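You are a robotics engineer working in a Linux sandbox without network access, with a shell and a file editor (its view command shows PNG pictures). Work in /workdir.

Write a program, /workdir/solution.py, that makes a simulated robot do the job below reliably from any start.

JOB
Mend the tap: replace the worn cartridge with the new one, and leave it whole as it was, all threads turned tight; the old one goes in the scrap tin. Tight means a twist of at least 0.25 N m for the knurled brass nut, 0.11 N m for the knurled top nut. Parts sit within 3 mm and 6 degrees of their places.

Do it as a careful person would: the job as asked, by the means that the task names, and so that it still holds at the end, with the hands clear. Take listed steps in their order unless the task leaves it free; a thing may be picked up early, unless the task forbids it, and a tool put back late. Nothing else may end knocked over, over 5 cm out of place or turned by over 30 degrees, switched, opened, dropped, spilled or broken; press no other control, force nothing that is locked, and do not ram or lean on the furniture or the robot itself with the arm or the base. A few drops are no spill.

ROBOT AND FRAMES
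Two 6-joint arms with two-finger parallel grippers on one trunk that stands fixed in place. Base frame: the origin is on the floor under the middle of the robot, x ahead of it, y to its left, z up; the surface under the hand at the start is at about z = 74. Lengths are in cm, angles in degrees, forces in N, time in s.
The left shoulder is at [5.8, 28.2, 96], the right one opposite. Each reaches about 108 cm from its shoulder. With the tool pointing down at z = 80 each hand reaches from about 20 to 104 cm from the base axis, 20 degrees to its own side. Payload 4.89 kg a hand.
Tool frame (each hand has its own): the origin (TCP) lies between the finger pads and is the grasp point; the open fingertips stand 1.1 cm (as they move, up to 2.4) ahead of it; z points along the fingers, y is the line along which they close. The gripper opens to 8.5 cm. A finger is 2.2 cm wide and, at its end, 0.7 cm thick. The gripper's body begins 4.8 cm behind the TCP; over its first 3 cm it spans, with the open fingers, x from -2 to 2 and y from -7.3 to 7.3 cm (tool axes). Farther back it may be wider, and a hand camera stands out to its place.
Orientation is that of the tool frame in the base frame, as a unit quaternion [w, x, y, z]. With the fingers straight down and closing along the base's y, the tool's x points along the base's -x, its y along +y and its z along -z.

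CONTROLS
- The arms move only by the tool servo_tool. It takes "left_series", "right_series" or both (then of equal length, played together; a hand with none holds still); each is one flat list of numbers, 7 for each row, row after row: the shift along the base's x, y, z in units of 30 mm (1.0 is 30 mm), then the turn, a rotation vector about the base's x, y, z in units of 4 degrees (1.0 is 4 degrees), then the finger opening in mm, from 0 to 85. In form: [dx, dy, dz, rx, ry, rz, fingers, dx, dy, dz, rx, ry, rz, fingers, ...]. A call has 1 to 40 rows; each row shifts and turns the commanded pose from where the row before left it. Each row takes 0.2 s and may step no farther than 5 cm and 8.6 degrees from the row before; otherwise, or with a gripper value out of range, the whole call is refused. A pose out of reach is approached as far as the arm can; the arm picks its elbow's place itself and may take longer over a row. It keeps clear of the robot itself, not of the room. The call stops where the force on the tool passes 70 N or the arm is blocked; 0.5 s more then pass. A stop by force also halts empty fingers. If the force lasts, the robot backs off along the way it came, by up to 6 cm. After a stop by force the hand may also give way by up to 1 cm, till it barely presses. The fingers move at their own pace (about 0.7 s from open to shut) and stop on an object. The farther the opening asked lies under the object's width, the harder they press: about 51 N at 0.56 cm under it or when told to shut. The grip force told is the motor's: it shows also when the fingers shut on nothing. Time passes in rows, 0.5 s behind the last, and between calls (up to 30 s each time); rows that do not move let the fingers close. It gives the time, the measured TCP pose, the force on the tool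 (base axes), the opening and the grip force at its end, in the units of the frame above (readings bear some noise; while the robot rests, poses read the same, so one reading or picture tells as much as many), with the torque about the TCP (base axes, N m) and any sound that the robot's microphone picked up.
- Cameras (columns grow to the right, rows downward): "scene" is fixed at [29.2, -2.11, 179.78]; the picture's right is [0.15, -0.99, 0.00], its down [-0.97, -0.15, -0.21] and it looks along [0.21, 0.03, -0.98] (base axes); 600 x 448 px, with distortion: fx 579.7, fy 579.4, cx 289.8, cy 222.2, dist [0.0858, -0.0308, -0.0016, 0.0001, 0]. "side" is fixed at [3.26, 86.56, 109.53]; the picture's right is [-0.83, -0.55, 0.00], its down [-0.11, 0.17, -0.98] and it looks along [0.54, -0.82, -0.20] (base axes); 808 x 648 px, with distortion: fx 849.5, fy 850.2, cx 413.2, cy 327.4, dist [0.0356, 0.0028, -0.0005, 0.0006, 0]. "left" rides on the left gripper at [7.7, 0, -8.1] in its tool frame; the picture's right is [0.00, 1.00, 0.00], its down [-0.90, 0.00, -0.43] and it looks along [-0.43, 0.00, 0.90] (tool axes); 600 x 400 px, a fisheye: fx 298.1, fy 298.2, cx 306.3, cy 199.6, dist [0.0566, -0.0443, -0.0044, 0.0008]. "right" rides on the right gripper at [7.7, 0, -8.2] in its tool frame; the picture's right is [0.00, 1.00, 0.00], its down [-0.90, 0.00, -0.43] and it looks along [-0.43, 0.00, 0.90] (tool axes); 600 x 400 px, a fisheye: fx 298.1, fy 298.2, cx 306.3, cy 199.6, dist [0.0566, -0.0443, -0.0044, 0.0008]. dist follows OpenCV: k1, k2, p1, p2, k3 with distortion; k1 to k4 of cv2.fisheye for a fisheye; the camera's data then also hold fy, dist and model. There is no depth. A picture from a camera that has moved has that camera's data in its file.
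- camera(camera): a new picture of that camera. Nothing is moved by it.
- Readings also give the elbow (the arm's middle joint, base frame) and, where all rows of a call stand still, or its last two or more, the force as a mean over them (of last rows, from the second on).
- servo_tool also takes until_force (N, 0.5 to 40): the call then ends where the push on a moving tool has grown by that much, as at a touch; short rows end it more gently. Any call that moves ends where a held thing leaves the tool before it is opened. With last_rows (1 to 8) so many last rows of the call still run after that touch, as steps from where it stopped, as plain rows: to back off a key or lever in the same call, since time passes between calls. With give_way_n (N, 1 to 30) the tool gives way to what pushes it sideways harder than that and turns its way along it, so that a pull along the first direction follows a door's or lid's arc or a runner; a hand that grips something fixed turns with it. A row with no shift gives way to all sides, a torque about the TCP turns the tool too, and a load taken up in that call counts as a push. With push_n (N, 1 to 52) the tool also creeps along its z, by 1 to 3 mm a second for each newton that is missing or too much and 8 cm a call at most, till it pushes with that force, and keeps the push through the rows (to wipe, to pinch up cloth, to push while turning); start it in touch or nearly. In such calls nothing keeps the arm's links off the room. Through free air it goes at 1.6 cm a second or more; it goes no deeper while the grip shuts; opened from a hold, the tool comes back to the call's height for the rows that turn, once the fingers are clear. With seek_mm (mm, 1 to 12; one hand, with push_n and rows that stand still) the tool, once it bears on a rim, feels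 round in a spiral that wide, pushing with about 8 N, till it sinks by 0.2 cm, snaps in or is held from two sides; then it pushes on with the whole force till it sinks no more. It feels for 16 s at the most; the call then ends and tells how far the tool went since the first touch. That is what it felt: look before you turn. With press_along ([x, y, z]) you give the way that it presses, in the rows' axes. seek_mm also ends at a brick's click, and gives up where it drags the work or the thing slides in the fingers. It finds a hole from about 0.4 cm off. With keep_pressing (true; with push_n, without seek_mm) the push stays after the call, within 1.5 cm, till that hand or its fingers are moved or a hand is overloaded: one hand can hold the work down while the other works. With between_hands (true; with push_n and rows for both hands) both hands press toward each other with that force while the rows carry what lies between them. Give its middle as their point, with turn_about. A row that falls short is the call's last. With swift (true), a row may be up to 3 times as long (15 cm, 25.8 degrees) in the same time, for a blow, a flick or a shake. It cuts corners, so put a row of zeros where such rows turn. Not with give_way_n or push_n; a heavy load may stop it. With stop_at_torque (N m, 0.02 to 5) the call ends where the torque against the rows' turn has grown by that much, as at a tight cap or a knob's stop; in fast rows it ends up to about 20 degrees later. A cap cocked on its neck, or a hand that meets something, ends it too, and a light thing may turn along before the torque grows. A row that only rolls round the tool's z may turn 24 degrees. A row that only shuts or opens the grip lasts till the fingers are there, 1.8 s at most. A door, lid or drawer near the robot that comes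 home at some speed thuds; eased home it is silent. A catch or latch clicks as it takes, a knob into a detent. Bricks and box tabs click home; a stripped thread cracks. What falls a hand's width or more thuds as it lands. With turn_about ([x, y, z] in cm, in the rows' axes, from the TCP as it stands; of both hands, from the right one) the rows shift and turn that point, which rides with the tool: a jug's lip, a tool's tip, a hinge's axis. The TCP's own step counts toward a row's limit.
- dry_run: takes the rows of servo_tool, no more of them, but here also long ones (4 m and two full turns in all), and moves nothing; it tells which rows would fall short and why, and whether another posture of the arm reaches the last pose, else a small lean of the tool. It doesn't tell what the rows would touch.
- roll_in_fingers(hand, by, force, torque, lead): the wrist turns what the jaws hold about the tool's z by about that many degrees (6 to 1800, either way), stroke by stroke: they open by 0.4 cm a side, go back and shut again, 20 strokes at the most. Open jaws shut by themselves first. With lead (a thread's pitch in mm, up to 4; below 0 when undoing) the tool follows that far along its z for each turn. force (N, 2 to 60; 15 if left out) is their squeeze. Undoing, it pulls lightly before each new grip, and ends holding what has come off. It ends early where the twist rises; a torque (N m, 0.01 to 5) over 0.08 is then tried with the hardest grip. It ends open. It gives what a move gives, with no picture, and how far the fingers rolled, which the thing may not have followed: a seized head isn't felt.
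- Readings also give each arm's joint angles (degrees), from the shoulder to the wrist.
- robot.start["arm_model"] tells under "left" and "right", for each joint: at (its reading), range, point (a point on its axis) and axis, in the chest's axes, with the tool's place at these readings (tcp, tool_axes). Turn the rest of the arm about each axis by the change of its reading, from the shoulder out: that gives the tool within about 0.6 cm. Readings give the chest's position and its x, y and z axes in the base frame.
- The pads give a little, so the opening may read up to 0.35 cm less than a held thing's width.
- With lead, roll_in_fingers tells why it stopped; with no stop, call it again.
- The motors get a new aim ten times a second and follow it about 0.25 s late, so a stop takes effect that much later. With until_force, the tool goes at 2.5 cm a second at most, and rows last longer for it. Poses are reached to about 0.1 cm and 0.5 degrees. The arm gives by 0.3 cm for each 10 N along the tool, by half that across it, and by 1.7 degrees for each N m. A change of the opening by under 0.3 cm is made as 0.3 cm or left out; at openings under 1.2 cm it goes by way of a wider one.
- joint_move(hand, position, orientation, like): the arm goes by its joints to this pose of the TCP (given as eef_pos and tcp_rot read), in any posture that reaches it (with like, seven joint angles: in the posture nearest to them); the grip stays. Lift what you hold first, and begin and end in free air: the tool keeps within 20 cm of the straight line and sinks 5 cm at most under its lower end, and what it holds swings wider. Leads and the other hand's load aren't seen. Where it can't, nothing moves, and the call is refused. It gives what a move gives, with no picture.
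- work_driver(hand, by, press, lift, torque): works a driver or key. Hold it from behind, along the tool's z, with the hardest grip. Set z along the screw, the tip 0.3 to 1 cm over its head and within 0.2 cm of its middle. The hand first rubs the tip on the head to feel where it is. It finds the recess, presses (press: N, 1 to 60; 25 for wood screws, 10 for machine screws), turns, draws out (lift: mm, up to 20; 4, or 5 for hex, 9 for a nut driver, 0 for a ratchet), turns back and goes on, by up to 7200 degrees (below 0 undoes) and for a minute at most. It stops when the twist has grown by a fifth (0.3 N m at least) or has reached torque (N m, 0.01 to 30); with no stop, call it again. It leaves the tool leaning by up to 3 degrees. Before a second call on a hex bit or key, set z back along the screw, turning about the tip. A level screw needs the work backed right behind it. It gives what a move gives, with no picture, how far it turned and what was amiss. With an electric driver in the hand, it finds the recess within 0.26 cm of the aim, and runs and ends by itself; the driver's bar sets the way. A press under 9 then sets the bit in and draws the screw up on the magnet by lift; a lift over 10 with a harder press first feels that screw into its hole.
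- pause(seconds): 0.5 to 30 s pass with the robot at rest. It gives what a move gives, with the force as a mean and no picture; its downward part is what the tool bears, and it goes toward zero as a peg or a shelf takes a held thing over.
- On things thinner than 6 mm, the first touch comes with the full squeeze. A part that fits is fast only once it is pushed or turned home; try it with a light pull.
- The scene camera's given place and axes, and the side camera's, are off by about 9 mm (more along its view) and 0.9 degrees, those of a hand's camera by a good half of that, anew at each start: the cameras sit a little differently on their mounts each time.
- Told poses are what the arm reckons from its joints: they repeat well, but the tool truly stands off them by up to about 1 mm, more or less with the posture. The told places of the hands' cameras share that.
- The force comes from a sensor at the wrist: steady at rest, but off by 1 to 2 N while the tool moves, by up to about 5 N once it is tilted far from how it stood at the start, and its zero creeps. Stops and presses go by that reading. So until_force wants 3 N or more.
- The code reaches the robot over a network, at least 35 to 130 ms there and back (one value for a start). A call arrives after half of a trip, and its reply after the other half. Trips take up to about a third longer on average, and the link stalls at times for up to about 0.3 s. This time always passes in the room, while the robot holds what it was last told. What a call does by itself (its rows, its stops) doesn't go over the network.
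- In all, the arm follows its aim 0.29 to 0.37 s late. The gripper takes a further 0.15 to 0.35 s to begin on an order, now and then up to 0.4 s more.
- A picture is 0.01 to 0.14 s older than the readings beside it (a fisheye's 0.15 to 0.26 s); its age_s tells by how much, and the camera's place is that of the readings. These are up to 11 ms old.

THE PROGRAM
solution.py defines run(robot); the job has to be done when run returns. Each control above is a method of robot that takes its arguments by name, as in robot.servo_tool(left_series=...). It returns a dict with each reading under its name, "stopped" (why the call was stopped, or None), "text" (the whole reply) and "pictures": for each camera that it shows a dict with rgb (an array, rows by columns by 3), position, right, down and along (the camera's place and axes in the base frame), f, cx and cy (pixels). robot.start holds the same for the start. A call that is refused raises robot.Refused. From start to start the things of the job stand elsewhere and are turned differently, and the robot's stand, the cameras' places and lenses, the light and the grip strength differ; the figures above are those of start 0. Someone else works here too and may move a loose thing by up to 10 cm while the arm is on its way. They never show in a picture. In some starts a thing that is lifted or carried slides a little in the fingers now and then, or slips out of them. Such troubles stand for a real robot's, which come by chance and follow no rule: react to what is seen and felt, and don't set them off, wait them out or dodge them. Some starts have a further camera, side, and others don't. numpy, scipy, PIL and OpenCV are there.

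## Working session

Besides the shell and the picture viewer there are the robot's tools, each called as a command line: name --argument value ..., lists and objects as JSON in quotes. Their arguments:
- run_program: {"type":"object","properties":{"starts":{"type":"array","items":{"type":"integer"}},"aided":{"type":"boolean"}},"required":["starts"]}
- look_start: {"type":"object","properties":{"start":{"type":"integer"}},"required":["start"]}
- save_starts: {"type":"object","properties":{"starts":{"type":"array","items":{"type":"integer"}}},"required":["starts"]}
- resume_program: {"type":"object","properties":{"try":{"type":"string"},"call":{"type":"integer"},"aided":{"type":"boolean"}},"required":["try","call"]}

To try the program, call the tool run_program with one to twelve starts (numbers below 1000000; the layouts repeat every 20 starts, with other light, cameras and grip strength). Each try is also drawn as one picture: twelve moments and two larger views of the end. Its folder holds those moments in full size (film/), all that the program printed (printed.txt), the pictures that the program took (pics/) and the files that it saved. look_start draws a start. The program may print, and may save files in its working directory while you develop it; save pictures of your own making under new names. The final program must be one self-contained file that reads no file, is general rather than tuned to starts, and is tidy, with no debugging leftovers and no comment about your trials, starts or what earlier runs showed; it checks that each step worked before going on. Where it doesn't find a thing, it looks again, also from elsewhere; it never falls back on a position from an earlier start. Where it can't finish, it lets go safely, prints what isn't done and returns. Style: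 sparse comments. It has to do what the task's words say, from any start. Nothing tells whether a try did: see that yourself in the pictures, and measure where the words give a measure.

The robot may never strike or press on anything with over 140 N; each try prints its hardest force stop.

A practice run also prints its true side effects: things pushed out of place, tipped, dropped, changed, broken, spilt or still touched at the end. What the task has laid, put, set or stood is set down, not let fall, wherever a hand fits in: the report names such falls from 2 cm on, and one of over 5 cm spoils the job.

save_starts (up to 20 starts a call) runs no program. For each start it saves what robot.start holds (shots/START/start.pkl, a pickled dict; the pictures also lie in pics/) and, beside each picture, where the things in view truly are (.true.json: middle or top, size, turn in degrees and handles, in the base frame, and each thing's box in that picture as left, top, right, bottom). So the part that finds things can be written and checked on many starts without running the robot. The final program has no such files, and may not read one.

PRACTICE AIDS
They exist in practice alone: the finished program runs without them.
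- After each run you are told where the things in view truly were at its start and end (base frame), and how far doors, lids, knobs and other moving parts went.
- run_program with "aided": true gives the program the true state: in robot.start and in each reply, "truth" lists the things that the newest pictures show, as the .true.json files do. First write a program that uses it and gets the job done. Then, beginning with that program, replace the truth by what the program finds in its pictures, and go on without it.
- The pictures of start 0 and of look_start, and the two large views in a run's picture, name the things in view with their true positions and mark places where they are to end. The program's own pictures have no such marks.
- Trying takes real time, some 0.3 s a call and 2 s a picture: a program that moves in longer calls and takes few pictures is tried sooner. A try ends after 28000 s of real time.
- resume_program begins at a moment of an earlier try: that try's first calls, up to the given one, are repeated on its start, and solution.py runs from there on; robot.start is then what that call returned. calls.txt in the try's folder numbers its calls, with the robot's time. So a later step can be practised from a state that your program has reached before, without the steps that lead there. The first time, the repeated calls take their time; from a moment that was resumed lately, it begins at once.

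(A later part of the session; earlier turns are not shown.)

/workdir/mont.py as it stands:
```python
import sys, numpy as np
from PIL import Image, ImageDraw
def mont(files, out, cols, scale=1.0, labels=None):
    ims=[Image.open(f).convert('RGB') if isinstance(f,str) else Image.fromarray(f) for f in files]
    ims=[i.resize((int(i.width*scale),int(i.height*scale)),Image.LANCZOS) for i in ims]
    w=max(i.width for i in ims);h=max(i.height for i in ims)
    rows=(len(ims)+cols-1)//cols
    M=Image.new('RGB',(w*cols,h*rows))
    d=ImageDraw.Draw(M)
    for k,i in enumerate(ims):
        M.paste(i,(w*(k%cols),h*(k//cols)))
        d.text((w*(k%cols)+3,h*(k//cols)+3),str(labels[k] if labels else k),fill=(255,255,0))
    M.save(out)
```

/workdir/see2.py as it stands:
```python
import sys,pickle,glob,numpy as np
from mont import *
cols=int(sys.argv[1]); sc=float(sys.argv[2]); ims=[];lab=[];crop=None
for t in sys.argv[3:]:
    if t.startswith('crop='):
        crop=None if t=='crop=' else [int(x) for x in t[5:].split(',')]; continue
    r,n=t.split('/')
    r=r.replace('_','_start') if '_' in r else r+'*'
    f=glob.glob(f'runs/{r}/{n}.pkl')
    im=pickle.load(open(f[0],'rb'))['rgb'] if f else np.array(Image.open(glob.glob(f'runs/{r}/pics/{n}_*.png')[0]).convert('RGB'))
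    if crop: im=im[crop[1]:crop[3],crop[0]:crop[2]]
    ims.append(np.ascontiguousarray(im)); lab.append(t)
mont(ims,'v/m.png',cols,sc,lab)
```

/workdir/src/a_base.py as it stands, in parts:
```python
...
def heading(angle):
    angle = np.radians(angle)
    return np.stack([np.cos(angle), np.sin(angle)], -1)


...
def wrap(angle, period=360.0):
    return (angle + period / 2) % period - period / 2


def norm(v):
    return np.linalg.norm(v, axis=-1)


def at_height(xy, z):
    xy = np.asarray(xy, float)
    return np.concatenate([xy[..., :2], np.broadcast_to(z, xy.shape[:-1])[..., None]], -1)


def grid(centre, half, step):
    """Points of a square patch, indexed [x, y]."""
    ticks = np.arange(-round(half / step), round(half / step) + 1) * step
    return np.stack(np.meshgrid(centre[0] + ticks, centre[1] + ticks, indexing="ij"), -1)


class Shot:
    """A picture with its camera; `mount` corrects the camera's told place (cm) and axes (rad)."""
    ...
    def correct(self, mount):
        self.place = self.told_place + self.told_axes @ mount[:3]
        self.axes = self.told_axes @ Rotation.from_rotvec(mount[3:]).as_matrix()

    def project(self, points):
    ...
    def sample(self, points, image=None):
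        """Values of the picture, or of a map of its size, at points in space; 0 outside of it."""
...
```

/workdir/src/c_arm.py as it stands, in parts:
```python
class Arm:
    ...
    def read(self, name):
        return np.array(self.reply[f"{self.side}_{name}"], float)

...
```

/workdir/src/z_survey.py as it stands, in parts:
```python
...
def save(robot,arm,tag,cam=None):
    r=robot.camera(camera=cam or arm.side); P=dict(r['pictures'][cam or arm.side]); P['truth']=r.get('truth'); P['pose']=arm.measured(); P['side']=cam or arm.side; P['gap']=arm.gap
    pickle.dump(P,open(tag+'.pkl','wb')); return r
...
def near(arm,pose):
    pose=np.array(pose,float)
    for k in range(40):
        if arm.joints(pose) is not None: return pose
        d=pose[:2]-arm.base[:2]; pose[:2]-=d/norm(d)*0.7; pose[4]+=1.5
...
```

run_program --starts '[21,23,27,28,30,32,33,37]' --aided true

```text
start 21: the program ran to its end; ended at 42 s after 32 calls; force stops 0; side effects: none; picture: runs/012_start21/film.png
truly, at the start (base frame, cm): new cartridge middle [93.8, -7.2, 78.6], turned 68.0 degrees; chrome handle middle [79.7, -7.0, 86.0], turned -90.0 degrees; chrome dome middle [83.0, -7.0, 83.3], turned -90.0 degrees; knurled top nut middle [83.0, -7.0, 87.7], turned -90.0 degrees; scrap tin top [77.0, -24.5, 74.4], turned -90.0 degrees; leaflet middle [88.9, 22.7, 88.3], turned -94.0 degrees; wall lamp plug middle [99.8, 26.2, 112.2], turned -90.0 degrees; teal mailer left front ear middle [72.1, -45.5, 74.1], turned to -0.0 degrees (shut 90.0, open 0.0); scrap tin middle [77.0, -24.5, 75.4], turned -90.0 degrees; teal mailer left inner wall middle [80.6, -38.2, 74.1], turned to 0.0 degrees (shut 90.0, open 0.0); teal mailer left wall top middle [80.6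, -41.4, 74.1], turned to 0.0 degrees (shut 90.0, open 0.0); teal mailer left outer wall middle [80.6, -44.7, 74.1], turned to -0.0 degrees (shut 90.0, open 0.0)
truly, at the end (base frame, cm): new cartridge middle [93.8, -7.2, 78.6], turned 68.0 degrees; chrome handle middle [79.7, -7.0, 86.0], turned -90.0 degrees; chrome dome middle [83.0, -7.0, 83.3], turned -90.0 degrees; knurled top nut middle [83.0, -7.0, 87.7], turned -90.0 degrees; scrap tin top [77.0, -24.5, 74.4], turned -90.0 degrees; scrap tin middle [77.0, -24.5, 75.4], turned -90.0 degrees; leaflet middle [88.9, 22.7, 88.3], turned -94.0 degrees; teal mailer left inner wall middle [80.6, -38.2, 74.1], turned to 0.0 degrees (shut 90.0, open 0.0); teal mailer left wall top middle [80.6, -41.4, 74.1], turned to 0.0 degrees (shut 90.0, open 0.0); wall lamp plug middle [99.8, 26.2, 112.2], turned -90.0 degrees; teal mailer left outer wall middle [80.6, -44.7, 74.1], turned to -0.0 degrees (shut 90.0, open 0.0); teal mailer left back ear middle [89.1, -45.5, 74.1], turned to 0.0 degrees (shut 90.0, open 0.0); teal mailer left front ear middle [72.1, -45.5, 74.1], turned to -0.0 degrees (shut 90.0, open 0.0)
truly, parts that move: teal mailer left front ear turns from 90 (shut) to 0 (open) degrees: -0 at the start, -0 to -0 on the way, -0 at the end; teal mailer left inner wall turns from 90 (shut) to 0 (open) degrees: 0 at the start, 0 to 0 on the way, 0 at the end; teal mailer left wall top turns from 90 (shut) to 0 (open) degrees: 0 at the start, 0 to 0 on the way, 0 at the end; teal mailer left outer wall turns from 90 (shut) to 0 (open) degrees: -0 at the start, -0 to -0 on the way, -0 at the end; teal mailer left back ear turns from 90 (shut) to 0 (open) degrees: 0 at the start, 0 to 0 on the way, 0 at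 the end; teal mailer left lid wing turns from 90 (shut) to 0 (open) degrees: 0 at the start, 0 to 0 on the way, 0 at the end
touch [82.96 -7.04 90.81 60.    0.14] [ 0.2 -0.7  0.9] 0.0 41.2

start 23: the program ran to its end; ended at 44 s after 33 calls; force stops 0; side effects: none; picture: runs/012_start23/film.png
truly, at the start (base frame, cm): new cartridge middle [72.2, 15.6, 78.6], turned 98.0 degrees; chrome handle middle [79.8, 8.0, 86.0], turned -90.0 degrees; chrome dome middle [83.0, 8.0, 83.3], turned -90.0 degrees; knurled top nut middle [83.0, 8.0, 87.7], turned -90.0 degrees; scrap tin top [77.0, -9.5, 74.4], turned -90.0 degrees; teal mailer left front ear middle [72.1, -30.5, 74.1], turned to -0.0 degrees (shut 90.0, open 0.0); teal mailer left wall top middle [80.6, -26.4, 74.1], turned to 0.0 degrees (shut 90.0, open 0.0); teal mailer left outer wall middle [80.6, -29.7, 74.1], turned to -0.0 degrees (shut 90.0, open 0.0); teal mailer left inner wall middle [80.6, -23.2, 74.1], turned to 0.0 degrees (shut 90.0, open 0.0); teal mailer front wall middle [72.0, -42.0, 74.1], turned to 0.0 degrees (shut 90.0, open 0.0); leaflet middle [91.7, 38.4, 88.3], turned -92.0 degrees; wall lamp plug middle [99.8, 41.2, 112.2], turned -90.0 degrees; scrap tin middle [77.0, -9.5, 75.4], turned -90.0 degrees; teal mailer middle [80.6, -42.0, 74.1], turned -90.0 degrees; teal mailer left back ear middle [89.1, -30.5, 74.1], turned to 0.0 degrees (shut 90.0, open 0.0); teal mailer back wall middle [89.2, -42.0, 74.1], turned to -0.0 degrees (shut 90.0, open 0.0)
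truly, at the end (base frame, cm): new cartridge middle [72.2, 15.6, 78.6], turned 98.0 degrees; chrome handle middle [79.8, 8.0, 86.0], turned -90.0 degrees; chrome dome middle [83.0, 8.0, 83.3], turned -90.0 degrees; knurled top nut middle [83.0, 8.0, 87.7], turned -90.0 degrees; scrap tin top [77.0, -9.5, 74.4], turned -90.0 degrees; scrap tin middle [77.0, -9.5, 75.4], turned -90.0 degrees; leaflet middle [91.7, 38.4, 88.3], turned -92.0 degrees; teal mailer left inner wall middle [80.6, -23.2, 74.1], turned to 0.0 degrees (shut 90.0, open 0.0); teal mailer left wall top middle [80.6, -26.4, 74.1], turned to 0.0 degrees (shut 90.0, open 0.0); wall lamp plug middle [99.8, 41.2, 112.2], turned -90.0 degrees; teal mailer left outer wall middle [80.6, -29.7, 74.1], turned to -0.0 degrees (shut 90.0, open 0.0); teal mailer left back ear middle [89.1, -30.5, 74.1], turned to 0.0 degrees (shut 90.0, open 0.0); teal mailer left front ear middle [72.1, -30.5, 74.1], turned to -0.0 degrees (shut 90.0, open 0.0)
truly, parts that move: teal mailer left front ear turns from 90 (shut) to 0 (open) degrees: -0 at the start, -0 to -0 on the way, -0 at the end; teal mailer left wall top turns from 90 (shut) to 0 (open) degrees: 0 at the start, 0 to 0 on the way, 0 at the end; teal mailer left outer wall turns from 90 (shut) to 0 (open) degrees: -0 at the start, -0 to -0 on the way, -0 at the end; teal mailer left inner wall turns from 90 (shut) to 0 (open) degrees: 0 at the start, 0 to 0 on the way, 0 at the end; teal mailer front wall turns from 90 (shut) to 0 (open) degrees: 0 at the start, 0 to 0 on the way, 0 at the end; teal mailer left back ear turns from 90 (shut) to 0 (open) degrees: 0 at the start, 0 to 0 on the way, 0 at the end; teal mailer back wall turns from 90 (shut)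 to 0 (open) degrees: -0 at the start, -0 to -0 on the way, -0 at the end; teal mailer left lid wing turns from 90 (shut) to 0 (open) degrees: 0 at the start, 0 to 0 on the way, 0 at the end
touch [82.97  7.99 90.81 59.9  -0.1 ] [0.4 0.4 1.7] 0.0 42.5

start 27: the program ran to its end; ended at 43 s after 33 calls; force stops 0; side effects: none; picture: runs/012_start27/film.png
truly, at the start (base frame, cm): new cartridge middle [72.0, 22.5, 78.6], turned -96.0 degrees; chrome handle middle [79.8, 8.0, 86.0], turned -90.0 degrees; chrome dome middle [83.0, 8.0, 83.3], turned -90.0 degrees; knurled top nut middle [83.0, 8.0, 87.7], turned -90.0 degrees; scrap tin top [77.0, -9.5, 74.4], turned -90.0 degrees; scrap tin middle [77.0, -9.5, 75.4], turned -90.0 degrees; wall lamp plug middle [99.8, 41.2, 112.2], turned -90.0 degrees; teal mailer left front ear middle [72.1, -30.5, 74.1], turned to -0.0 degrees (shut 90.0, open 0.0); leaflet middle [89.8, 39.8, 88.3], turned -92.0 degrees; teal mailer left inner wall middle [80.6, -23.2, 74.1], turned to 0.0 degrees (shut 90.0, open 0.0); teal mailer left wall top middle [80.6, -26.4, 74.1], turned to 0.0 degrees (shut 90.0, open 0.0); teal mailer left outer wall middle [80.6, -29.7, 74.1], turned to -0.0 degrees (shut 90.0, open 0.0); teal mailer front wall middle [72.0, -42.0, 74.1], turned to 0.0 degrees (shut 90.0, open 0.0)
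truly, at the end (base frame, cm): new cartridge middle [72.0, 22.5, 78.6], turned -96.0 degrees; chrome handle middle [79.8, 8.0, 86.0], turned -90.0 degrees; chrome dome middle [83.0, 8.0, 83.3], turned -90.0 degrees; knurled top nut middle [83.0, 8.0, 87.7], turned -90.0 degrees; scrap tin top [77.0, -9.5, 74.4], turned -90.0 degrees; scrap tin middle [77.0, -9.5, 75.4], turned -90.0 degrees; leaflet middle [89.8, 39.8, 88.3], turned -92.0 degrees; teal mailer left inner wall middle [80.6, -23.2, 74.1], turned to 0.0 degrees (shut 90.0, open 0.0); teal mailer left wall top middle [80.6, -26.4, 74.1], turned to 0.0 degrees (shut 90.0, open 0.0); wall lamp plug middle [99.8, 41.2, 112.2], turned -90.0 degrees; teal mailer left outer wall middle [80.6, -29.7, 74.1], turned to -0.0 degrees (shut 90.0, open 0.0); teal mailer left back ear middle [89.1, -30.5, 74.1], turned to 0.0 degrees (shut 90.0, open 0.0); teal mailer left front ear middle [72.1, -30.5, 74.1], turned to -0.0 degrees (shut 90.0, open 0.0)
truly, parts that move: teal mailer left front ear turns from 90 (shut) to 0 (open) degrees: -0 at the start, -0 to -0 on the way, -0 at the end; teal mailer left inner wall turns from 90 (shut) to 0 (open) degrees: 0 at the start, 0 to 0 on the way, 0 at the end; teal mailer left wall top turns from 90 (shut) to 0 (open) degrees: 0 at the start, 0 to 0 on the way, 0 at the end; teal mailer left outer wall turns from 90 (shut) to 0 (open) degrees: -0 at the start, -0 to -0 on the way, -0 at the end; teal mailer front wall turns from 90 (shut) to 0 (open) degrees: 0 at the start, 0 to 0 on the way, 0 at the end; teal mailer left back ear turns from 90 (shut) to 0 (open) degrees: 0 at the start, 0 to 0 on the way, 0 at the end; teal mailer left lid wing turns from 90 (shut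) to 0 (open) degrees: 0 at the start, 0 to 0 on the way, 0 at the end
touch [ 8.294e+01  8.000e+00  9.082e+01  6.000e+01 -6.000e-02] [0.3 0.2 1.2] 0.0 42.0

start 28: the program ran to its end; ended at 40 s after 31 calls; force stops 0; side effects: none; picture: runs/012_start28/film.png
truly, at the start (base frame, cm): new cartridge middle [59.9, 14.5, 78.6], turned 65.0 degrees; chrome handle middle [64.8, 8.0, 86.0], turned -90.0 degrees; chrome dome middle [68.0, 8.0, 83.3], turned -90.0 degrees; knurled top nut middle [68.0, 8.0, 87.7], turned -90.0 degrees; scrap tin top [62.0, -9.5, 74.4], turned -90.0 degrees; scrap tin middle [62.0, -9.5, 75.4], turned -90.0 degrees; teal mailer left inner wall middle [65.6, -23.2, 74.1], turned to 0.0 degrees (shut 90.0, open 0.0); teal mailer left front ear middle [57.1, -30.5, 74.1], turned to -0.0 degrees (shut 90.0, open 0.0); teal mailer left wall top middle [65.6, -26.4, 74.1], turned to 0.0 degrees (shut 90.0, open 0.0); teal mailer left outer wall middle [65.6, -29.7, 74.1], turned to -0.0 degrees (shut 90.0, open 0.0); wall lamp plug middle [84.8, 41.2, 112.2], turned -90.0 degrees; teal mailer left back ear middle [74.1, -30.5, 74.1], turned to 0.0 degrees (shut 90.0, open 0.0); teal mailer front wall middle [57.0, -42.0, 74.1], turned to 0.0 degrees (shut 90.0, open 0.0); leaflet middle [76.7, 39.8, 88.3], turned -92.0 degrees; teal mailer middle [65.6, -42.0, 74.1], turned -90.0 degrees; wall lamp cord middle [84.5, 34.5, 134.3]
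truly, at the end (base frame, cm): new cartridge middle [59.9, 14.5, 78.6], turned 65.0 degrees; chrome handle middle [64.8, 8.0, 86.0], turned -90.0 degrees; chrome dome middle [68.0, 8.0, 83.3], turned -90.0 degrees; knurled top nut middle [68.0, 8.0, 87.7], turned -90.0 degrees; scrap tin top [62.0, -9.5, 74.4], turned -90.0 degrees; scrap tin middle [62.0, -9.5, 75.4], turned -90.0 degrees; leaflet middle [76.7, 39.8, 88.3], turned -92.0 degrees; teal mailer left inner wall middle [65.6, -23.2, 74.1], turned to 0.0 degrees (shut 90.0, open 0.0); teal mailer left wall top middle [65.6, -26.4, 74.1], turned to 0.0 degrees (shut 90.0, open 0.0); wall lamp plug middle [84.8, 41.2, 112.2], turned -90.0 degrees; teal mailer left outer wall middle [65.6, -29.7, 74.1], turned to -0.0 degrees (shut 90.0, open 0.0); teal mailer left back ear middle [74.1, -30.5, 74.1], turned to 0.0 degrees (shut 90.0, open 0.0); teal mailer left front ear middle [57.1, -30.5, 74.1], turned to -0.0 degrees (shut 90.0, open 0.0)
truly, parts that move: teal mailer left inner wall turns from 90 (shut) to 0 (open) degrees: 0 at the start, 0 to 0 on the way, 0 at the end; teal mailer left front ear turns from 90 (shut) to 0 (open) degrees: -0 at the start, -0 to -0 on the way, -0 at the end; teal mailer left wall top turns from 90 (shut) to 0 (open) degrees: 0 at the start, 0 to 0 on the way, 0 at the end; teal mailer left outer wall turns from 90 (shut) to 0 (open) degrees: -0 at the start, -0 to -0 on the way, -0 at the end; teal mailer left back ear turns from 90 (shut) to 0 (open) degrees: 0 at the start, 0 to 0 on the way, 0 at the end; teal mailer front wall turns from 90 (shut) to 0 (open) degrees: 0 at the start, 0 to 0 on the way, 0 at the end; teal mailer left lid wing turns from 90 (shut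) to 0 (open) degrees: 0 at the start, 0 to 0 on the way, 0 at the end
touch [6.799e+01 8.070e+00 9.084e+01 5.990e+01 4.000e-02] [-0.2  0.3  0.7] 0.0 39.3

start 30: the program ran to its end; ended at 46 s after 33 calls; force stops 0; side effects: none; picture: runs/012_start30/film.png
truly, at the start (base frame, cm): new cartridge middle [61.7, 23.2, 78.6], turned 131.0 degrees; chrome handle middle [69.8, 13.0, 86.0], turned -90.0 degrees; chrome dome middle [73.0, 13.0, 83.3], turned -90.0 degrees; knurled top nut middle [73.0, 13.0, 87.7], turned -90.0 degrees; scrap tin top [67.0, -4.5, 74.4], turned -90.0 degrees; scrap tin middle [67.0, -4.5, 75.4], turned -90.0 degrees; teal mailer left front ear middle [62.1, -25.5, 74.1], turned to -0.0 degrees (shut 90.0, open 0.0); leaflet middle [77.8, 44.1, 88.3], turned -96.0 degrees; teal mailer left inner wall middle [70.6, -18.2, 74.1], turned to 0.0 degrees (shut 90.0, open 0.0); teal mailer left wall top middle [70.6, -21.4, 74.1], turned to 0.0 degrees (shut 90.0, open 0.0); teal mailer left outer wall middle [70.6, -24.7, 74.1], turned to -0.0 degrees (shut 90.0, open 0.0); teal mailer front wall middle [62.0, -37.0, 74.1], turned to 0.0 degrees (shut 90.0, open 0.0); wall lamp plug middle [89.8, 46.2, 112.2], turned -90.0 degrees; teal mailer left back ear middle [79.1, -25.5, 74.1], turned to 0.0 degrees (shut 90.0, open 0.0); teal mailer middle [70.6, -37.0, 74.1], turned -90.0 degrees
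truly, at the end (base frame, cm): new cartridge middle [61.7, 23.2, 78.6], turned 131.0 degrees; chrome handle middle [69.8, 13.0, 86.0], turned -90.0 degrees; chrome dome middle [73.0, 13.0, 83.3], turned -90.0 degrees; knurled top nut middle [73.0, 13.0, 87.7], turned -90.0 degrees; scrap tin top [67.0, -4.5, 74.4], turned -90.0 degrees; scrap tin middle [67.0, -4.5, 75.4], turned -90.0 degrees; leaflet middle [77.8, 44.1, 88.3], turned -96.0 degrees; teal mailer left inner wall middle [70.6, -18.2, 74.1], turned to 0.0 degrees (shut 90.0, open 0.0); teal mailer left wall top middle [70.6, -21.4, 74.1], turned to 0.0 degrees (shut 90.0, open 0.0); wall lamp plug middle [89.8, 46.2, 112.2], turned -90.0 degrees; teal mailer left outer wall middle [70.6, -24.7, 74.1], turned to -0.0 degrees (shut 90.0, open 0.0); teal mailer left back ear middle [79.1, -25.5, 74.1], turned to 0.0 degrees (shut 90.0, open 0.0); teal mailer left front ear middle [62.1, -25.5, 74.1], turned to -0.0 degrees (shut 90.0, open 0.0)
truly, parts that move: teal mailer left front ear turns from 90 (shut) to 0 (open) degrees: -0 at the start, -0 to -0 on the way, -0 at the end; teal mailer left inner wall turns from 90 (shut) to 0 (open) degrees: 0 at the start, 0 to 0 on the way, 0 at the end; teal mailer left wall top turns from 90 (shut) to 0 (open) degrees: 0 at the start, 0 to 0 on the way, 0 at the end; teal mailer left outer wall turns from 90 (shut) to 0 (open) degrees: -0 at the start, -0 to -0 on the way, -0 at the end; teal mailer front wall turns from 90 (shut) to 0 (open) degrees: 0 at the start, 0 to 0 on the way, 0 at the end; teal mailer left back ear turns from 90 (shut) to 0 (open) degrees: 0 at the start, 0 to 0 on the way, 0 at the end; teal mailer left lid wing turns from 90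 (shut) to 0 (open) degrees: 0 at the start, 0 to 0 on the way, 0 at the end
touch [73.06 12.98 90.83 59.85  0.27] [0.6 0.5 0.8] 0.0 44.6

start 32: the program ran to its end; ended at 43 s after 34 calls; force stops 0; side effects: none; picture: runs/012_start32/film.png
truly, at the start (base frame, cm): new cartridge middle [78.7, 29.1, 78.6], turned -145.0 degrees; chrome handle middle [79.7, 3.0, 86.0], turned -90.0 degrees; chrome dome middle [83.0, 3.0, 83.3], turned -90.0 degrees; knurled top nut middle [83.0, 3.0, 87.7], turned -90.0 degrees; scrap tin top [71.5, 5.0, 74.4], turned 90.0 degrees; wall lamp plug middle [99.7, 36.2, 112.2], turned -90.0 degrees; leaflet middle [92.9, 34.0, 88.3], turned -90.0 degrees; scrap tin middle [71.5, 5.0, 75.4], turned 90.0 degrees
truly, at the end (base frame, cm): new cartridge middle [78.7, 29.1, 78.6], turned -145.0 degrees; chrome handle middle [79.7, 3.0, 86.0], turned -90.0 degrees; chrome dome middle [83.0, 3.0, 83.3], turned -90.0 degrees; knurled top nut middle [83.0, 3.0, 87.7], turned -90.0 degrees; scrap tin top [71.5, 5.0, 74.4], turned 90.0 degrees; scrap tin middle [71.5, 5.0, 75.4], turned 90.0 degrees; leaflet middle [92.9, 34.0, 88.3], turned -90.0 degrees; teal mailer left inner wall middle [80.6, -28.2, 74.1], turned to 0.0 degrees (shut 90.0, open 0.0); teal mailer left wall top middle [80.6, -31.4, 74.1], turned to 0.0 degrees (shut 90.0, open 0.0); wall lamp plug middle [99.7, 36.2, 112.2], turned -90.0 degrees; teal mailer left outer wall middle [80.6, -34.7, 74.1], turned to -0.0 degrees (shut 90.0, open 0.0); teal mailer left back ear middle [89.1, -35.5, 74.1], turned to 0.0 degrees (shut 90.0, open 0.0); teal mailer left front ear middle [72.1, -35.5, 74.1], turned to -0.0 degrees (shut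 90.0, open 0.0)
truly, parts that move: teal mailer left inner wall turns from 90 (shut) to 0 (open) degrees: 0 at the start, 0 to 0 on the way, 0 at the end; teal mailer left wall top turns from 90 (shut) to 0 (open) degrees: 0 at the start, 0 to 0 on the way, 0 at the end; teal mailer left front ear turns from 90 (shut) to 0 (open) degrees: -0 at the start, -0 to -0 on the way, -0 at the end; teal mailer left outer wall turns from 90 (shut) to 0 (open) degrees: -0 at the start, -0 to -0 on the way, -0 at the end; teal mailer left back ear turns from 90 (shut) to 0 (open) degrees: 0 at the start, 0 to 0 on the way, 0 at the end; teal mailer left lid wing turns from 90 (shut) to 0 (open) degrees: 0 at the start, 0 to 0 on the way, 0 at the end
touch [83.08  2.95 90.8  60.1   0.  ] [-0.7 -0.3  1.1] 0.0 42.2

start 33: the program ran to its end; ended at 42 s after 32 calls; force stops 0; side effects: none; picture: runs/012_start33/film.png
truly, at the start (base frame, cm): new cartridge middle [87.7, 15.3, 78.6], turned -57.0 degrees; chrome handle middle [74.8, 13.0, 86.0], turned -90.0 degrees; chrome dome middle [78.0, 13.0, 83.3], turned -90.0 degrees; knurled top nut middle [78.0, 13.0, 87.7], turned -90.0 degrees; scrap tin top [72.0, -4.5, 74.4], turned -90.0 degrees; leaflet middle [82.6, 43.6, 88.3], turned -83.0 degrees; wall lamp plug middle [94.8, 46.2, 112.2], turned -90.0 degrees; teal mailer left front ear middle [67.1, -25.5, 74.1], turned to -0.0 degrees (shut 90.0, open 0.0); scrap tin middle [72.0, -4.5, 75.4], turned -90.0 degrees; teal mailer left inner wall middle [75.6, -18.2, 74.1], turned to 0.0 degrees (shut 90.0, open 0.0); teal mailer left wall top middle [75.6, -21.4, 74.1], turned to 0.0 degrees (shut 90.0, open 0.0); teal mailer left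 outer wall middle [75.6, -24.7, 74.1], turned to -0.0 degrees (shut 90.0, open 0.0); teal mailer front wall middle [67.0, -37.0, 74.1], turned to 0.0 degrees (shut 90.0, open 0.0); wall lamp cord middle [94.5, 39.5, 134.3]; teal mailer left back ear middle [84.1, -25.5, 74.1], turned to 0.0 degrees (shut 90.0, open 0.0); teal mailer middle [75.6, -37.0, 74.1], turned -90.0 degrees
truly, at the end (base frame, cm): new cartridge middle [87.7, 15.3, 78.6], turned -57.0 degrees; chrome handle middle [74.8, 13.0, 86.0], turned -90.0 degrees; chrome dome middle [78.0, 13.0, 83.3], turned -90.0 degrees; knurled top nut middle [78.0, 13.0, 87.7], turned -90.0 degrees; scrap tin top [72.0, -4.5, 74.4], turned -90.0 degrees; scrap tin middle [72.0, -4.5, 75.4], turned -90.0 degrees; leaflet middle [82.6, 43.6, 88.3], turned -83.0 degrees; teal mailer left inner wall middle [75.6, -18.2, 74.1], turned to 0.0 degrees (shut 90.0, open 0.0); teal mailer left wall top middle [75.6, -21.4, 74.1], turned to 0.0 degrees (shut 90.0, open 0.0); wall lamp plug middle [94.8, 46.2, 112.2], turned -90.0 degrees; teal mailer left outer wall middle [75.6, -24.7, 74.1], turned to -0.0 degrees (shut 90.0, open 0.0); teal mailer left back ear middle [84.1, -25.5, 74.1], turned to 0.0 degrees (shut 90.0, open 0.0); teal mailer left front ear middle [67.1, -25.5, 74.1], turned to -0.0 degrees (shut 90.0, open 0.0)
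truly, parts that move: teal mailer left front ear turns from 90 (shut) to 0 (open) degrees: -0 at the start, -0 to -0 on the way, -0 at the end; teal mailer left inner wall turns from 90 (shut) to 0 (open) degrees: 0 at the start, 0 to 0 on the way, 0 at the end; teal mailer left wall top turns from 90 (shut) to 0 (open) degrees: 0 at the start, 0 to 0 on the way, 0 at the end; teal mailer left outer wall turns from 90 (shut) to 0 (open) degrees: -0 at the start, -0 to -0 on the way, -0 at the end; teal mailer front wall turns from 90 (shut) to 0 (open) degrees: 0 at the start, 0 to 0 on the way, 0 at the end; teal mailer left back ear turns from 90 (shut) to 0 (open) degrees: 0 at the start, 0 to 0 on the way, 0 at the end; teal mailer left lid wing turns from 90 (shut) to 0 (open) degrees: 0 at the start, 0 to 0 on the way, 0 at the end
touch [78.03 12.93 90.78 59.75 -0.1 ] [-0.6  0.5  1.6] 0.0 40.6

start 37: the program ran to its end; ended at 44 s after 32 calls; force stops 0; side effects: none; picture: runs/012_start37/film.png
truly, at the start (base frame, cm): new cartridge middle [60.6, -3.7, 78.6], turned -132.0 degrees; chrome handle middle [69.8, 3.0, 86.0], turned -90.0 degrees; chrome dome middle [73.0, 3.0, 83.3], turned -90.0 degrees; knurled top nut middle [73.0, 3.0, 87.7], turned -90.0 degrees; scrap tin top [67.0, -14.5, 74.4], turned -90.0 degrees; leaflet middle [74.4, 31.5, 88.3], turned -98.0 degrees; wall lamp plug middle [89.8, 36.2, 112.2], turned -90.0 degrees; teal mailer left front ear middle [62.1, -35.5, 74.1], turned to -0.0 degrees (shut 90.0, open 0.0); teal mailer left inner wall middle [70.6, -28.2, 74.1], turned to 0.0 degrees (shut 90.0, open 0.0); teal mailer left wall top middle [70.6, -31.4, 74.1], turned to 0.0 degrees (shut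 90.0, open 0.0); scrap tin middle [67.0, -14.5, 75.4], turned -90.0 degrees; teal mailer left outer wall middle [70.6, -34.7, 74.1], turned to -0.0 degrees (shut 90.0, open 0.0); teal mailer front wall middle [62.0, -47.0, 74.1], turned to 0.0 degrees (shut 90.0, open 0.0); teal mailer left back ear middle [79.1, -35.5, 74.1], turned to 0.0 degrees (shut 90.0, open 0.0); teal mailer middle [70.6, -47.0, 74.1], turned -90.0 degrees
truly, at the end (base frame, cm): new cartridge middle [60.6, -3.7, 78.6], turned -132.0 degrees; chrome handle middle [69.8, 3.0, 86.0], turned -90.0 degrees; chrome dome middle [73.0, 3.0, 83.3], turned -90.0 degrees; knurled top nut middle [73.0, 3.0, 87.7], turned -90.0 degrees; scrap tin top [67.0, -14.5, 74.4], turned -90.0 degrees; scrap tin middle [67.0, -14.5, 75.4], turned -90.0 degrees; leaflet middle [74.4, 31.5, 88.3], turned -98.0 degrees; teal mailer left inner wall middle [70.6, -28.2, 74.1], turned to 0.0 degrees (shut 90.0, open 0.0); teal mailer left wall top middle [70.6, -31.4, 74.1], turned to 0.0 degrees (shut 90.0, open 0.0); wall lamp plug middle [89.8, 36.2, 112.2], turned -90.0 degrees; teal mailer left outer wall middle [70.6, -34.7, 74.1], turned to -0.0 degrees (shut 90.0, open 0.0); teal mailer left back ear middle [79.1, -35.5, 74.1], turned to 0.0 degrees (shut 90.0, open 0.0); teal mailer left front ear middle [62.1, -35.5, 74.1], turned to -0.0 degrees (shut 90.0, open 0.0)
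truly, parts that move: teal mailer left front ear turns from 90 (shut) to 0 (open) degrees: -0 at the start, -0 to -0 on the way, -0 at the end; teal mailer left inner wall turns from 90 (shut) to 0 (open) degrees: 0 at the start, 0 to 0 on the way, 0 at the end; teal mailer left wall top turns from 90 (shut) to 0 (open) degrees: 0 at the start, 0 to 0 on the way, 0 at the end; teal mailer left outer wall turns from 90 (shut) to 0 (open) degrees: -0 at the start, -0 to -0 on the way, -0 at the end; teal mailer front wall turns from 90 (shut) to 0 (open) degrees: 0 at the start, 0 to 0 on the way, 0 at the end; teal mailer left back ear turns from 90 (shut) to 0 (open) degrees: 0 at the start, 0 to 0 on the way, 0 at the end; teal mailer left lid wing turns from 90 (shut) to 0 (open) degrees: 0 at the start, 0 to 0 on the way, 0 at the end
touch [73.07  2.99 90.76 60.1  -0.43] [ 0.3 -0.2  1.1] 0.0 42.9
```

```bash
cd /workdir; cat > tl.py <<'E'
import sys,pickle,json,glob,os,importlib.util
import numpy as np
from mont import *
def build(parts):
    src=''.join(open(f'/workdir/src/{p}.py').read() for p in parts); g={}
    exec(compile(src,'joined','exec'),g); return g
SURV=sorted(glob.glob('/workdir/runs/01[12]_start*'),key=lambda s:int(s.split('start')[1]))
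def load(run,tag): return pickle.load(open(f'{run}/{tag}.pkl','rb'))
def truth(run):
    T={}
    for f in sorted(glob.glob(run+'/*.pkl')):
        for t in pickle.load(open(f,'rb')).get('truth') or []:
            if 'centre' in t: T.setdefault(t['name'],t)
    return T
def u8(a): return np.clip(a,0,255).astype(np.uint8)
E
cat > t1.py <<'E'
from tl import *
globals().update(build(['a_base']))
ims=[];lab=[]
for run in SURV:
    c=truth(run)['chrome dome']['centre']
    for tag in ['w_right','w_left','v0','v1','v2','v3','k0','k1','k2','k3','k4','k5']:
        sh=Shot(load(run,tag))
        ims.append(u8(sh.sample(at_height(grid(c,2.4,0.04),88.4)))); lab.append(run.split('start')[1]+tag)
mont(ims,'v/m.png',12,1.0,lab)
E
python3 t1.py
```

```text
(no output)
```

View /workdir/v/m.png

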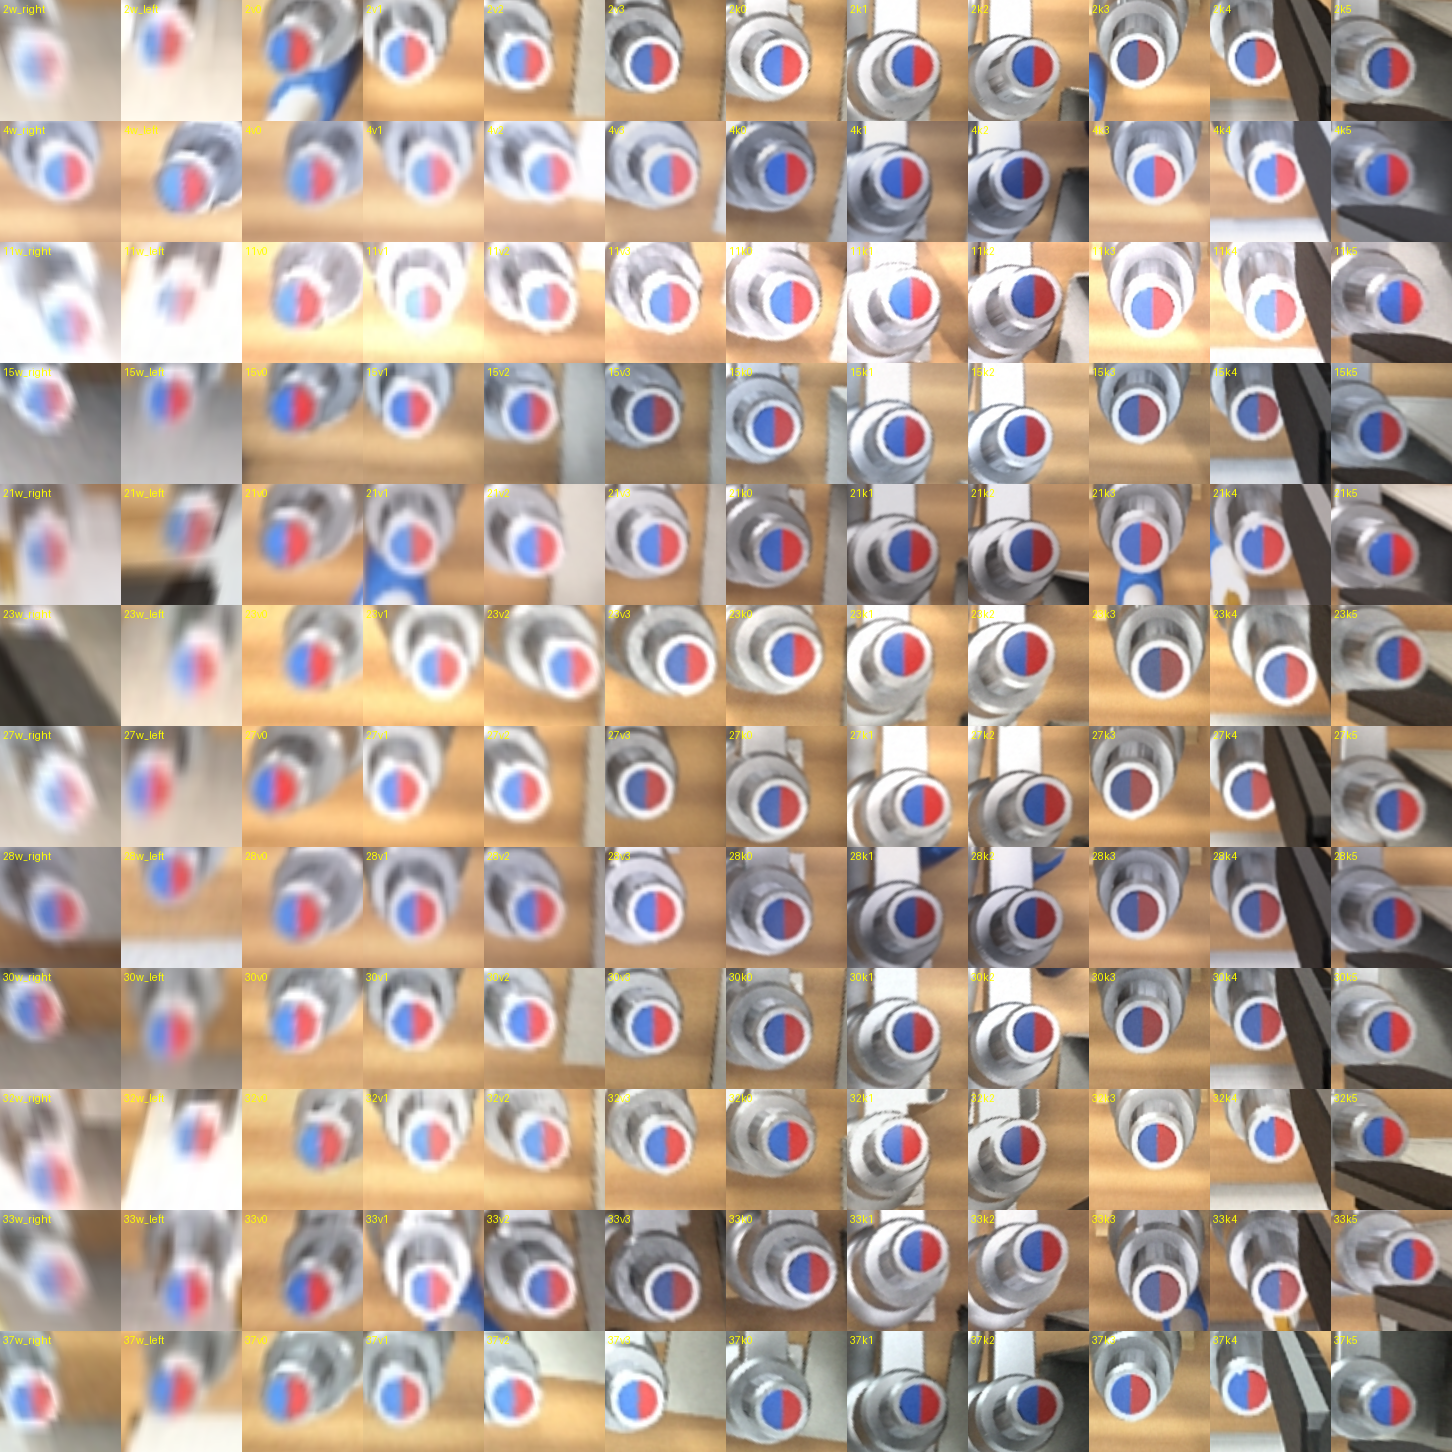

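```bash
cd /workdir; cat > src/b_see.py <<'E'


def hsv(rgb):
    rgb = np.asarray(rgb, np.float32)
    return np.moveaxis(cv2.cvtColor(rgb.reshape(1, -1, 3), cv2.COLOR_RGB2HSV).reshape(rgb.shape), -1, 0)


def tint(rgb, hue, width):
    """Saturation of the pixels whose hue lies near the given one."""
    h, s, v = hsv(rgb)
    return np.clip(2.5 * (1 - np.abs(wrap(h - hue)) / width), 0, 1) * s * v / (v + 15)


def redness(rgb):
    return tint(rgb, 352, 26)


def blueness(rgb):
    return tint(rgb, 220, 32)


def chroma(rgb):
    return np.ptp(np.asarray(rgb, np.float32), axis=-1)


def ring_mean(image, step, inner, outer):
    distance = norm(grid((0, 0), outer, step))
    kernel = ((distance >= inner) & (distance <= outer)).astype(np.float32)
    return cv2.filter2D(image.astype(np.float32), -1, kernel / kernel.sum(), borderType=cv2.BORDER_CONSTANT)


def peak(score, points):
    best = np.unravel_index(np.argmax(score), score.shape)
    return points[best], float(score[best])


def fit_circle(shot, image, centre, z, radius, sign=0, searches=(0.35, 0.18)):
    """Centre of a level circular edge, and the share of it seen; sign +1 if `image` rises outward."""
    spokes = heading(np.arange(0, 360, 6.0))
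    centre, share = np.array(centre[:2], float), 0.0
    for search in searches:
        radii = radius + np.linspace(-search, search, 41)
        profile = shot.sample(at_height(centre + spokes[:, None] * radii[:, None], z), image)
        slope = ndimage.gaussian_filter1d(profile, 0.045 * 20 / search, axis=1, order=1, mode="nearest")
        slope = sign * slope if sign else norm(slope.reshape(len(spokes), len(radii), -1))
        best = slope.argmax(1)
        edge = centre + spokes * radii[best, None]
        fit = least_squares(lambda v: np.append(norm(edge - v[:2]) - v[2], v[2] - radius), [*centre, radius],
                            loss="cauchy", f_scale=0.03)
        centre = fit.x[:2]
        share = np.mean((np.abs(fit.fun[:-1]) < 0.07) & (best % 40 > 0))
    return centre, share


def find_badge(shot, near, half, z):
    """The red and blue disc on the top nut: its place on the plane z, and a score."""
    step = 0.1 if half < 8 else 0.2
    points = grid(near, half + 2, step)
    view = shot.sample(at_height(points, z))
    red, blue = redness(view), blueness(view)
    both = np.sqrt(np.maximum(ring_mean(red, step, 0, 0.85) * ring_mean(blue, step, 0, 0.85), 0))
    return peak(both - 0.5 * ring_mean(red + blue, step, 1.1, 1.7), points)


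def measure_badge(shot, near, half, z):
    rough, score = find_badge(shot, near, half, z)
    if score < 0.04:
        return None
    centre, share = fit_circle(shot, chroma(shot.rgb), rough, z, 0.85, -1)
    return centre if share > 0.6 else None


def calibrate(shots, near, z):
    """Solve for the hand camera's mount and the badge's place from several pictures of it."""
    seen = [(shot, measure_badge(shot, near, 2.5, z)) for shot in shots]
    seen = [(shot, shot.project([*centre, z])) for shot, centre in seen if centre is not None]
    if len(seen) < 6:
        return None

    def misfit(v):
        for shot in shots:
            shot.correct(v[:6])
        errors = [shot.project([*v[6:], z]) - pixel for shot, pixel in seen]
        return np.concatenate([np.ravel(errors), v[:3] / 1.0, v[3:6] / 0.025])

    fit = least_squares(misfit, [0] * 6 + list(near[:2]), loss="soft_l1", f_scale=0.6, x_scale=[1] * 3 + [0.02] * 3 + [1] * 2)
    errors = norm(misfit(fit.x)[:-6].reshape(-1, 2))
    return (fit.x[:6], fit.x[6:]) if np.sum(errors < 1.5) >= 6 else None
E
cat > t1.py <<'E'
from tl import *
globals().update(build(['a_base','b_see']))
np.set_printoptions(suppress=True,linewidth=200,precision=2)
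for run in SURV:
    c=np.array(truth(run)['chrome dome']['centre'][:2]); out=[]
    for tag in ['w_right','w_left','w_scene']:
        p,s=find_badge(Shot(load(run,tag)),(72,0),40,88.4); out.append('%.1f/%.2f'%(norm(p-c),s))
    shots=[Shot(load(run,t)) for t in ['v0','v1','v2','v3','k0','k1','k2','k3','k4','k5']]
    m,b=calibrate(shots,c+[0.5,-0.7],88.4)
    e=[measure_badge(s,c,2,88.4) for s in shots]
    print(run[-9:],out,m[:3],np.degrees(m[3:]),b-c,np.array([norm(x-b) if x is not None else 9 for x in e]))
for i in range(20):
    s=pickle.load(open(f'shots/{i}/start.pkl','rb'))
    c=[t for t in json.load(open(f'shots/{i}/pics/000_scene.true.json'))['things'] if t['name']=='chrome dome'][0]['centre'][:2]
    p,sc=find_badge(Shot(s['pictures']['scene']),(72,0),40,88.4); print('%d:%.1f/%.2f'%(i,norm(p-c),sc),end=' ')
E
time python3 t1.py
```

```text
11_start2 ['0.8/0.06', '1.0/0.12', '1.2/0.04'] [ 0.26 -0.22 -0.32] [-0.43  0.44 -0.74] [-0.08 -0.08] [0.02 0.03 0.06 0.04 0.09 0.01 0.02 0.01 0.01 0.03]
11_start4 ['0.3/0.12', '0.2/0.15', '1.3/0.16'] [-0.16  0.13 -0.01] [-0.03 -0.21  0.33] [-0.04 -0.01] [0.03 0.03 0.04 0.02 0.01 0.01 0.01 0.01 0.01 0.04]
1_start11 ['1.1/0.06', '0.2/0.05', '3.2/0.04'] [-0.15 -0.26  0.38] [-0.37  0.27  0.08] [-0.03  0.02] [0.08 0.03 0.01 0.02 0.02 0.01 0.03 0.01 0.01 0.03]
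1_start15 ['1.0/0.07', '1.2/0.14', '0.6/0.09'] [ 0.31  0.16 -0.05] [-0.46  0.24 -0.21] [ 0.   -0.04] [0.02 0.02 0.03 0.01 0.01 0.03 0.01 0.01 0.01 0.01]
2_start21 ['0.7/0.08', '0.7/0.10', '0.3/0.09'] [0.21 0.05 0.27] [ 0.11  0.3  -0.46] [-0.03 -0.04] [0.03 0.06 0.01 0.02 0.01 0.01 0.01 0.02 0.02 0.03]
2_start23 ['2.0/0.00', '0.6/0.10', '0.4/0.13'] [-0.33 -0.04  0.81] [-0.05 -0.38 -0.31] [-0.02  0.01] [0.05 0.01 0.02 0.02 0.01 0.04 0.05 0.01 0.02 0.05]
2_start27 ['0.4/0.06', '1.2/0.10', '1.2/0.15'] [ 0.69 -0.09  0.12] [-0.02  0.61 -0.24] [0.02 0.11] [0.04 0.03 0.02 0.03 0.03 0.   0.   0.01 0.01 0.02]
2_start28 ['0.2/0.11', '1.3/0.15', '0.6/0.14'] [ 0.53 -0.08 -0.16] [ 0.1  -0.38  0.26] [ 0.08 -0.01] [0.04 0.02 0.05 0.01 0.02 0.01 0.01 0.01 0.03 0.01]
2_start30 ['1.2/0.11', '0.4/0.13', '1.5/0.14'] [ 0.24 -0.18 -0.41] [-0.4   0.31  0.22] [-0.1   0.02] [0.   0.01 0.01 0.02 0.02 0.01 0.01 0.01 0.02 0.02]
2_start32 ['1.3/0.09', '0.7/0.10', '1.6/0.17'] [-0.33  0.04 -0.85] [-0.21  0.05  0.36] [-0.02  0.02] [0.04 0.02 0.01 0.03 0.01 0.02 0.01 0.01 0.02 0.01]
2_start33 ['0.4/0.06', '1.0/0.13', '1.2/0.06'] [-0.49 -0.86 -0.49] [-0.22  0.33  0.22] [ 0.   -0.02] [0.02 0.01 0.01 0.01 0.03 0.01 0.01 0.01 0.01 0.02]
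2_start37 ['1.3/0.13', '0.4/0.15', '0.0/0.09'] [ 0.64 -0.18 -0.88] [ 0.14  0.26 -0.04] [ 0.   -0.08] [0.03 0.01 0.01 0.01 0.02 0.02 0.01 0.02 0.02 0.  ]
0:1.2/0.10 1:2.2/0.10 2:1.2/0.04 3:1.0/0.12 4:1.3/0.16 5:1.6/0.12 6:0.8/0.14 7:1.3/0.11 8:2.7/0.12 9:2.2/0.15 10:2.5/0.12 11:3.2/0.05 12:2.3/0.17 13:0.6/0.10 14:0.8/0.13 15:0.6/0.10 16:0.3/0.03 17:1.0/0.08 18:0.6/0.15 19:0.2/0.17 
real	0m8.314s
user	0m8.067s
sys	0m0.420s
```

```bash
cd /workdir; cat >> tl.py <<'E'
_c={}
def calib(G,run):
    f=run+'/mount.npy'
    if not os.path.exists(f):
        c=np.array(truth(run)['chrome dome']['centre'][:2])
        m,b=G['calibrate']([G['Shot'](load(run,t)) for t in ['v0','v1','v2','v3','k0','k1','k2','k3','k4','k5']],c,88.4); np.save(f,np.r_[m,b])
    v=np.load(f); return v[:6],v[6:]
E
cat > t1.py <<'E'
from tl import *
G=build(['a_base','b_see']); globals().update(G)
ims=[];lab=[]
for run in SURV:
    m,b=calib(G,run)
    for tag in ['v0','v2']:
        sh=Shot(load(run,tag),m); v=sh.sample(at_height(grid(b+[0,5],36,0.25),74))[30:-40]
        r,g,bl=np.moveaxis(v,-1,0)
        w=(r-bl)/(r+10)
        ims.append(u8(v)); ims.append(cv2.applyColorMap(u8(w*400),cv2.COLORMAP_TURBO)[...,::-1].copy()); lab+= [run.split('start')[1]+tag]*2
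mont(ims,'v/m.png',8,0.85,lab)
E
python3 t1.py; cp v/m.png v/m1.png; python3 see2.py 4 2.5 crop=220,60,400,260 007/f14 007/f15 007/f16 008/g2 crop=220,130,400,330 008/g3 008/g5 008/g6 008/g9
```

```text
(no output)
```

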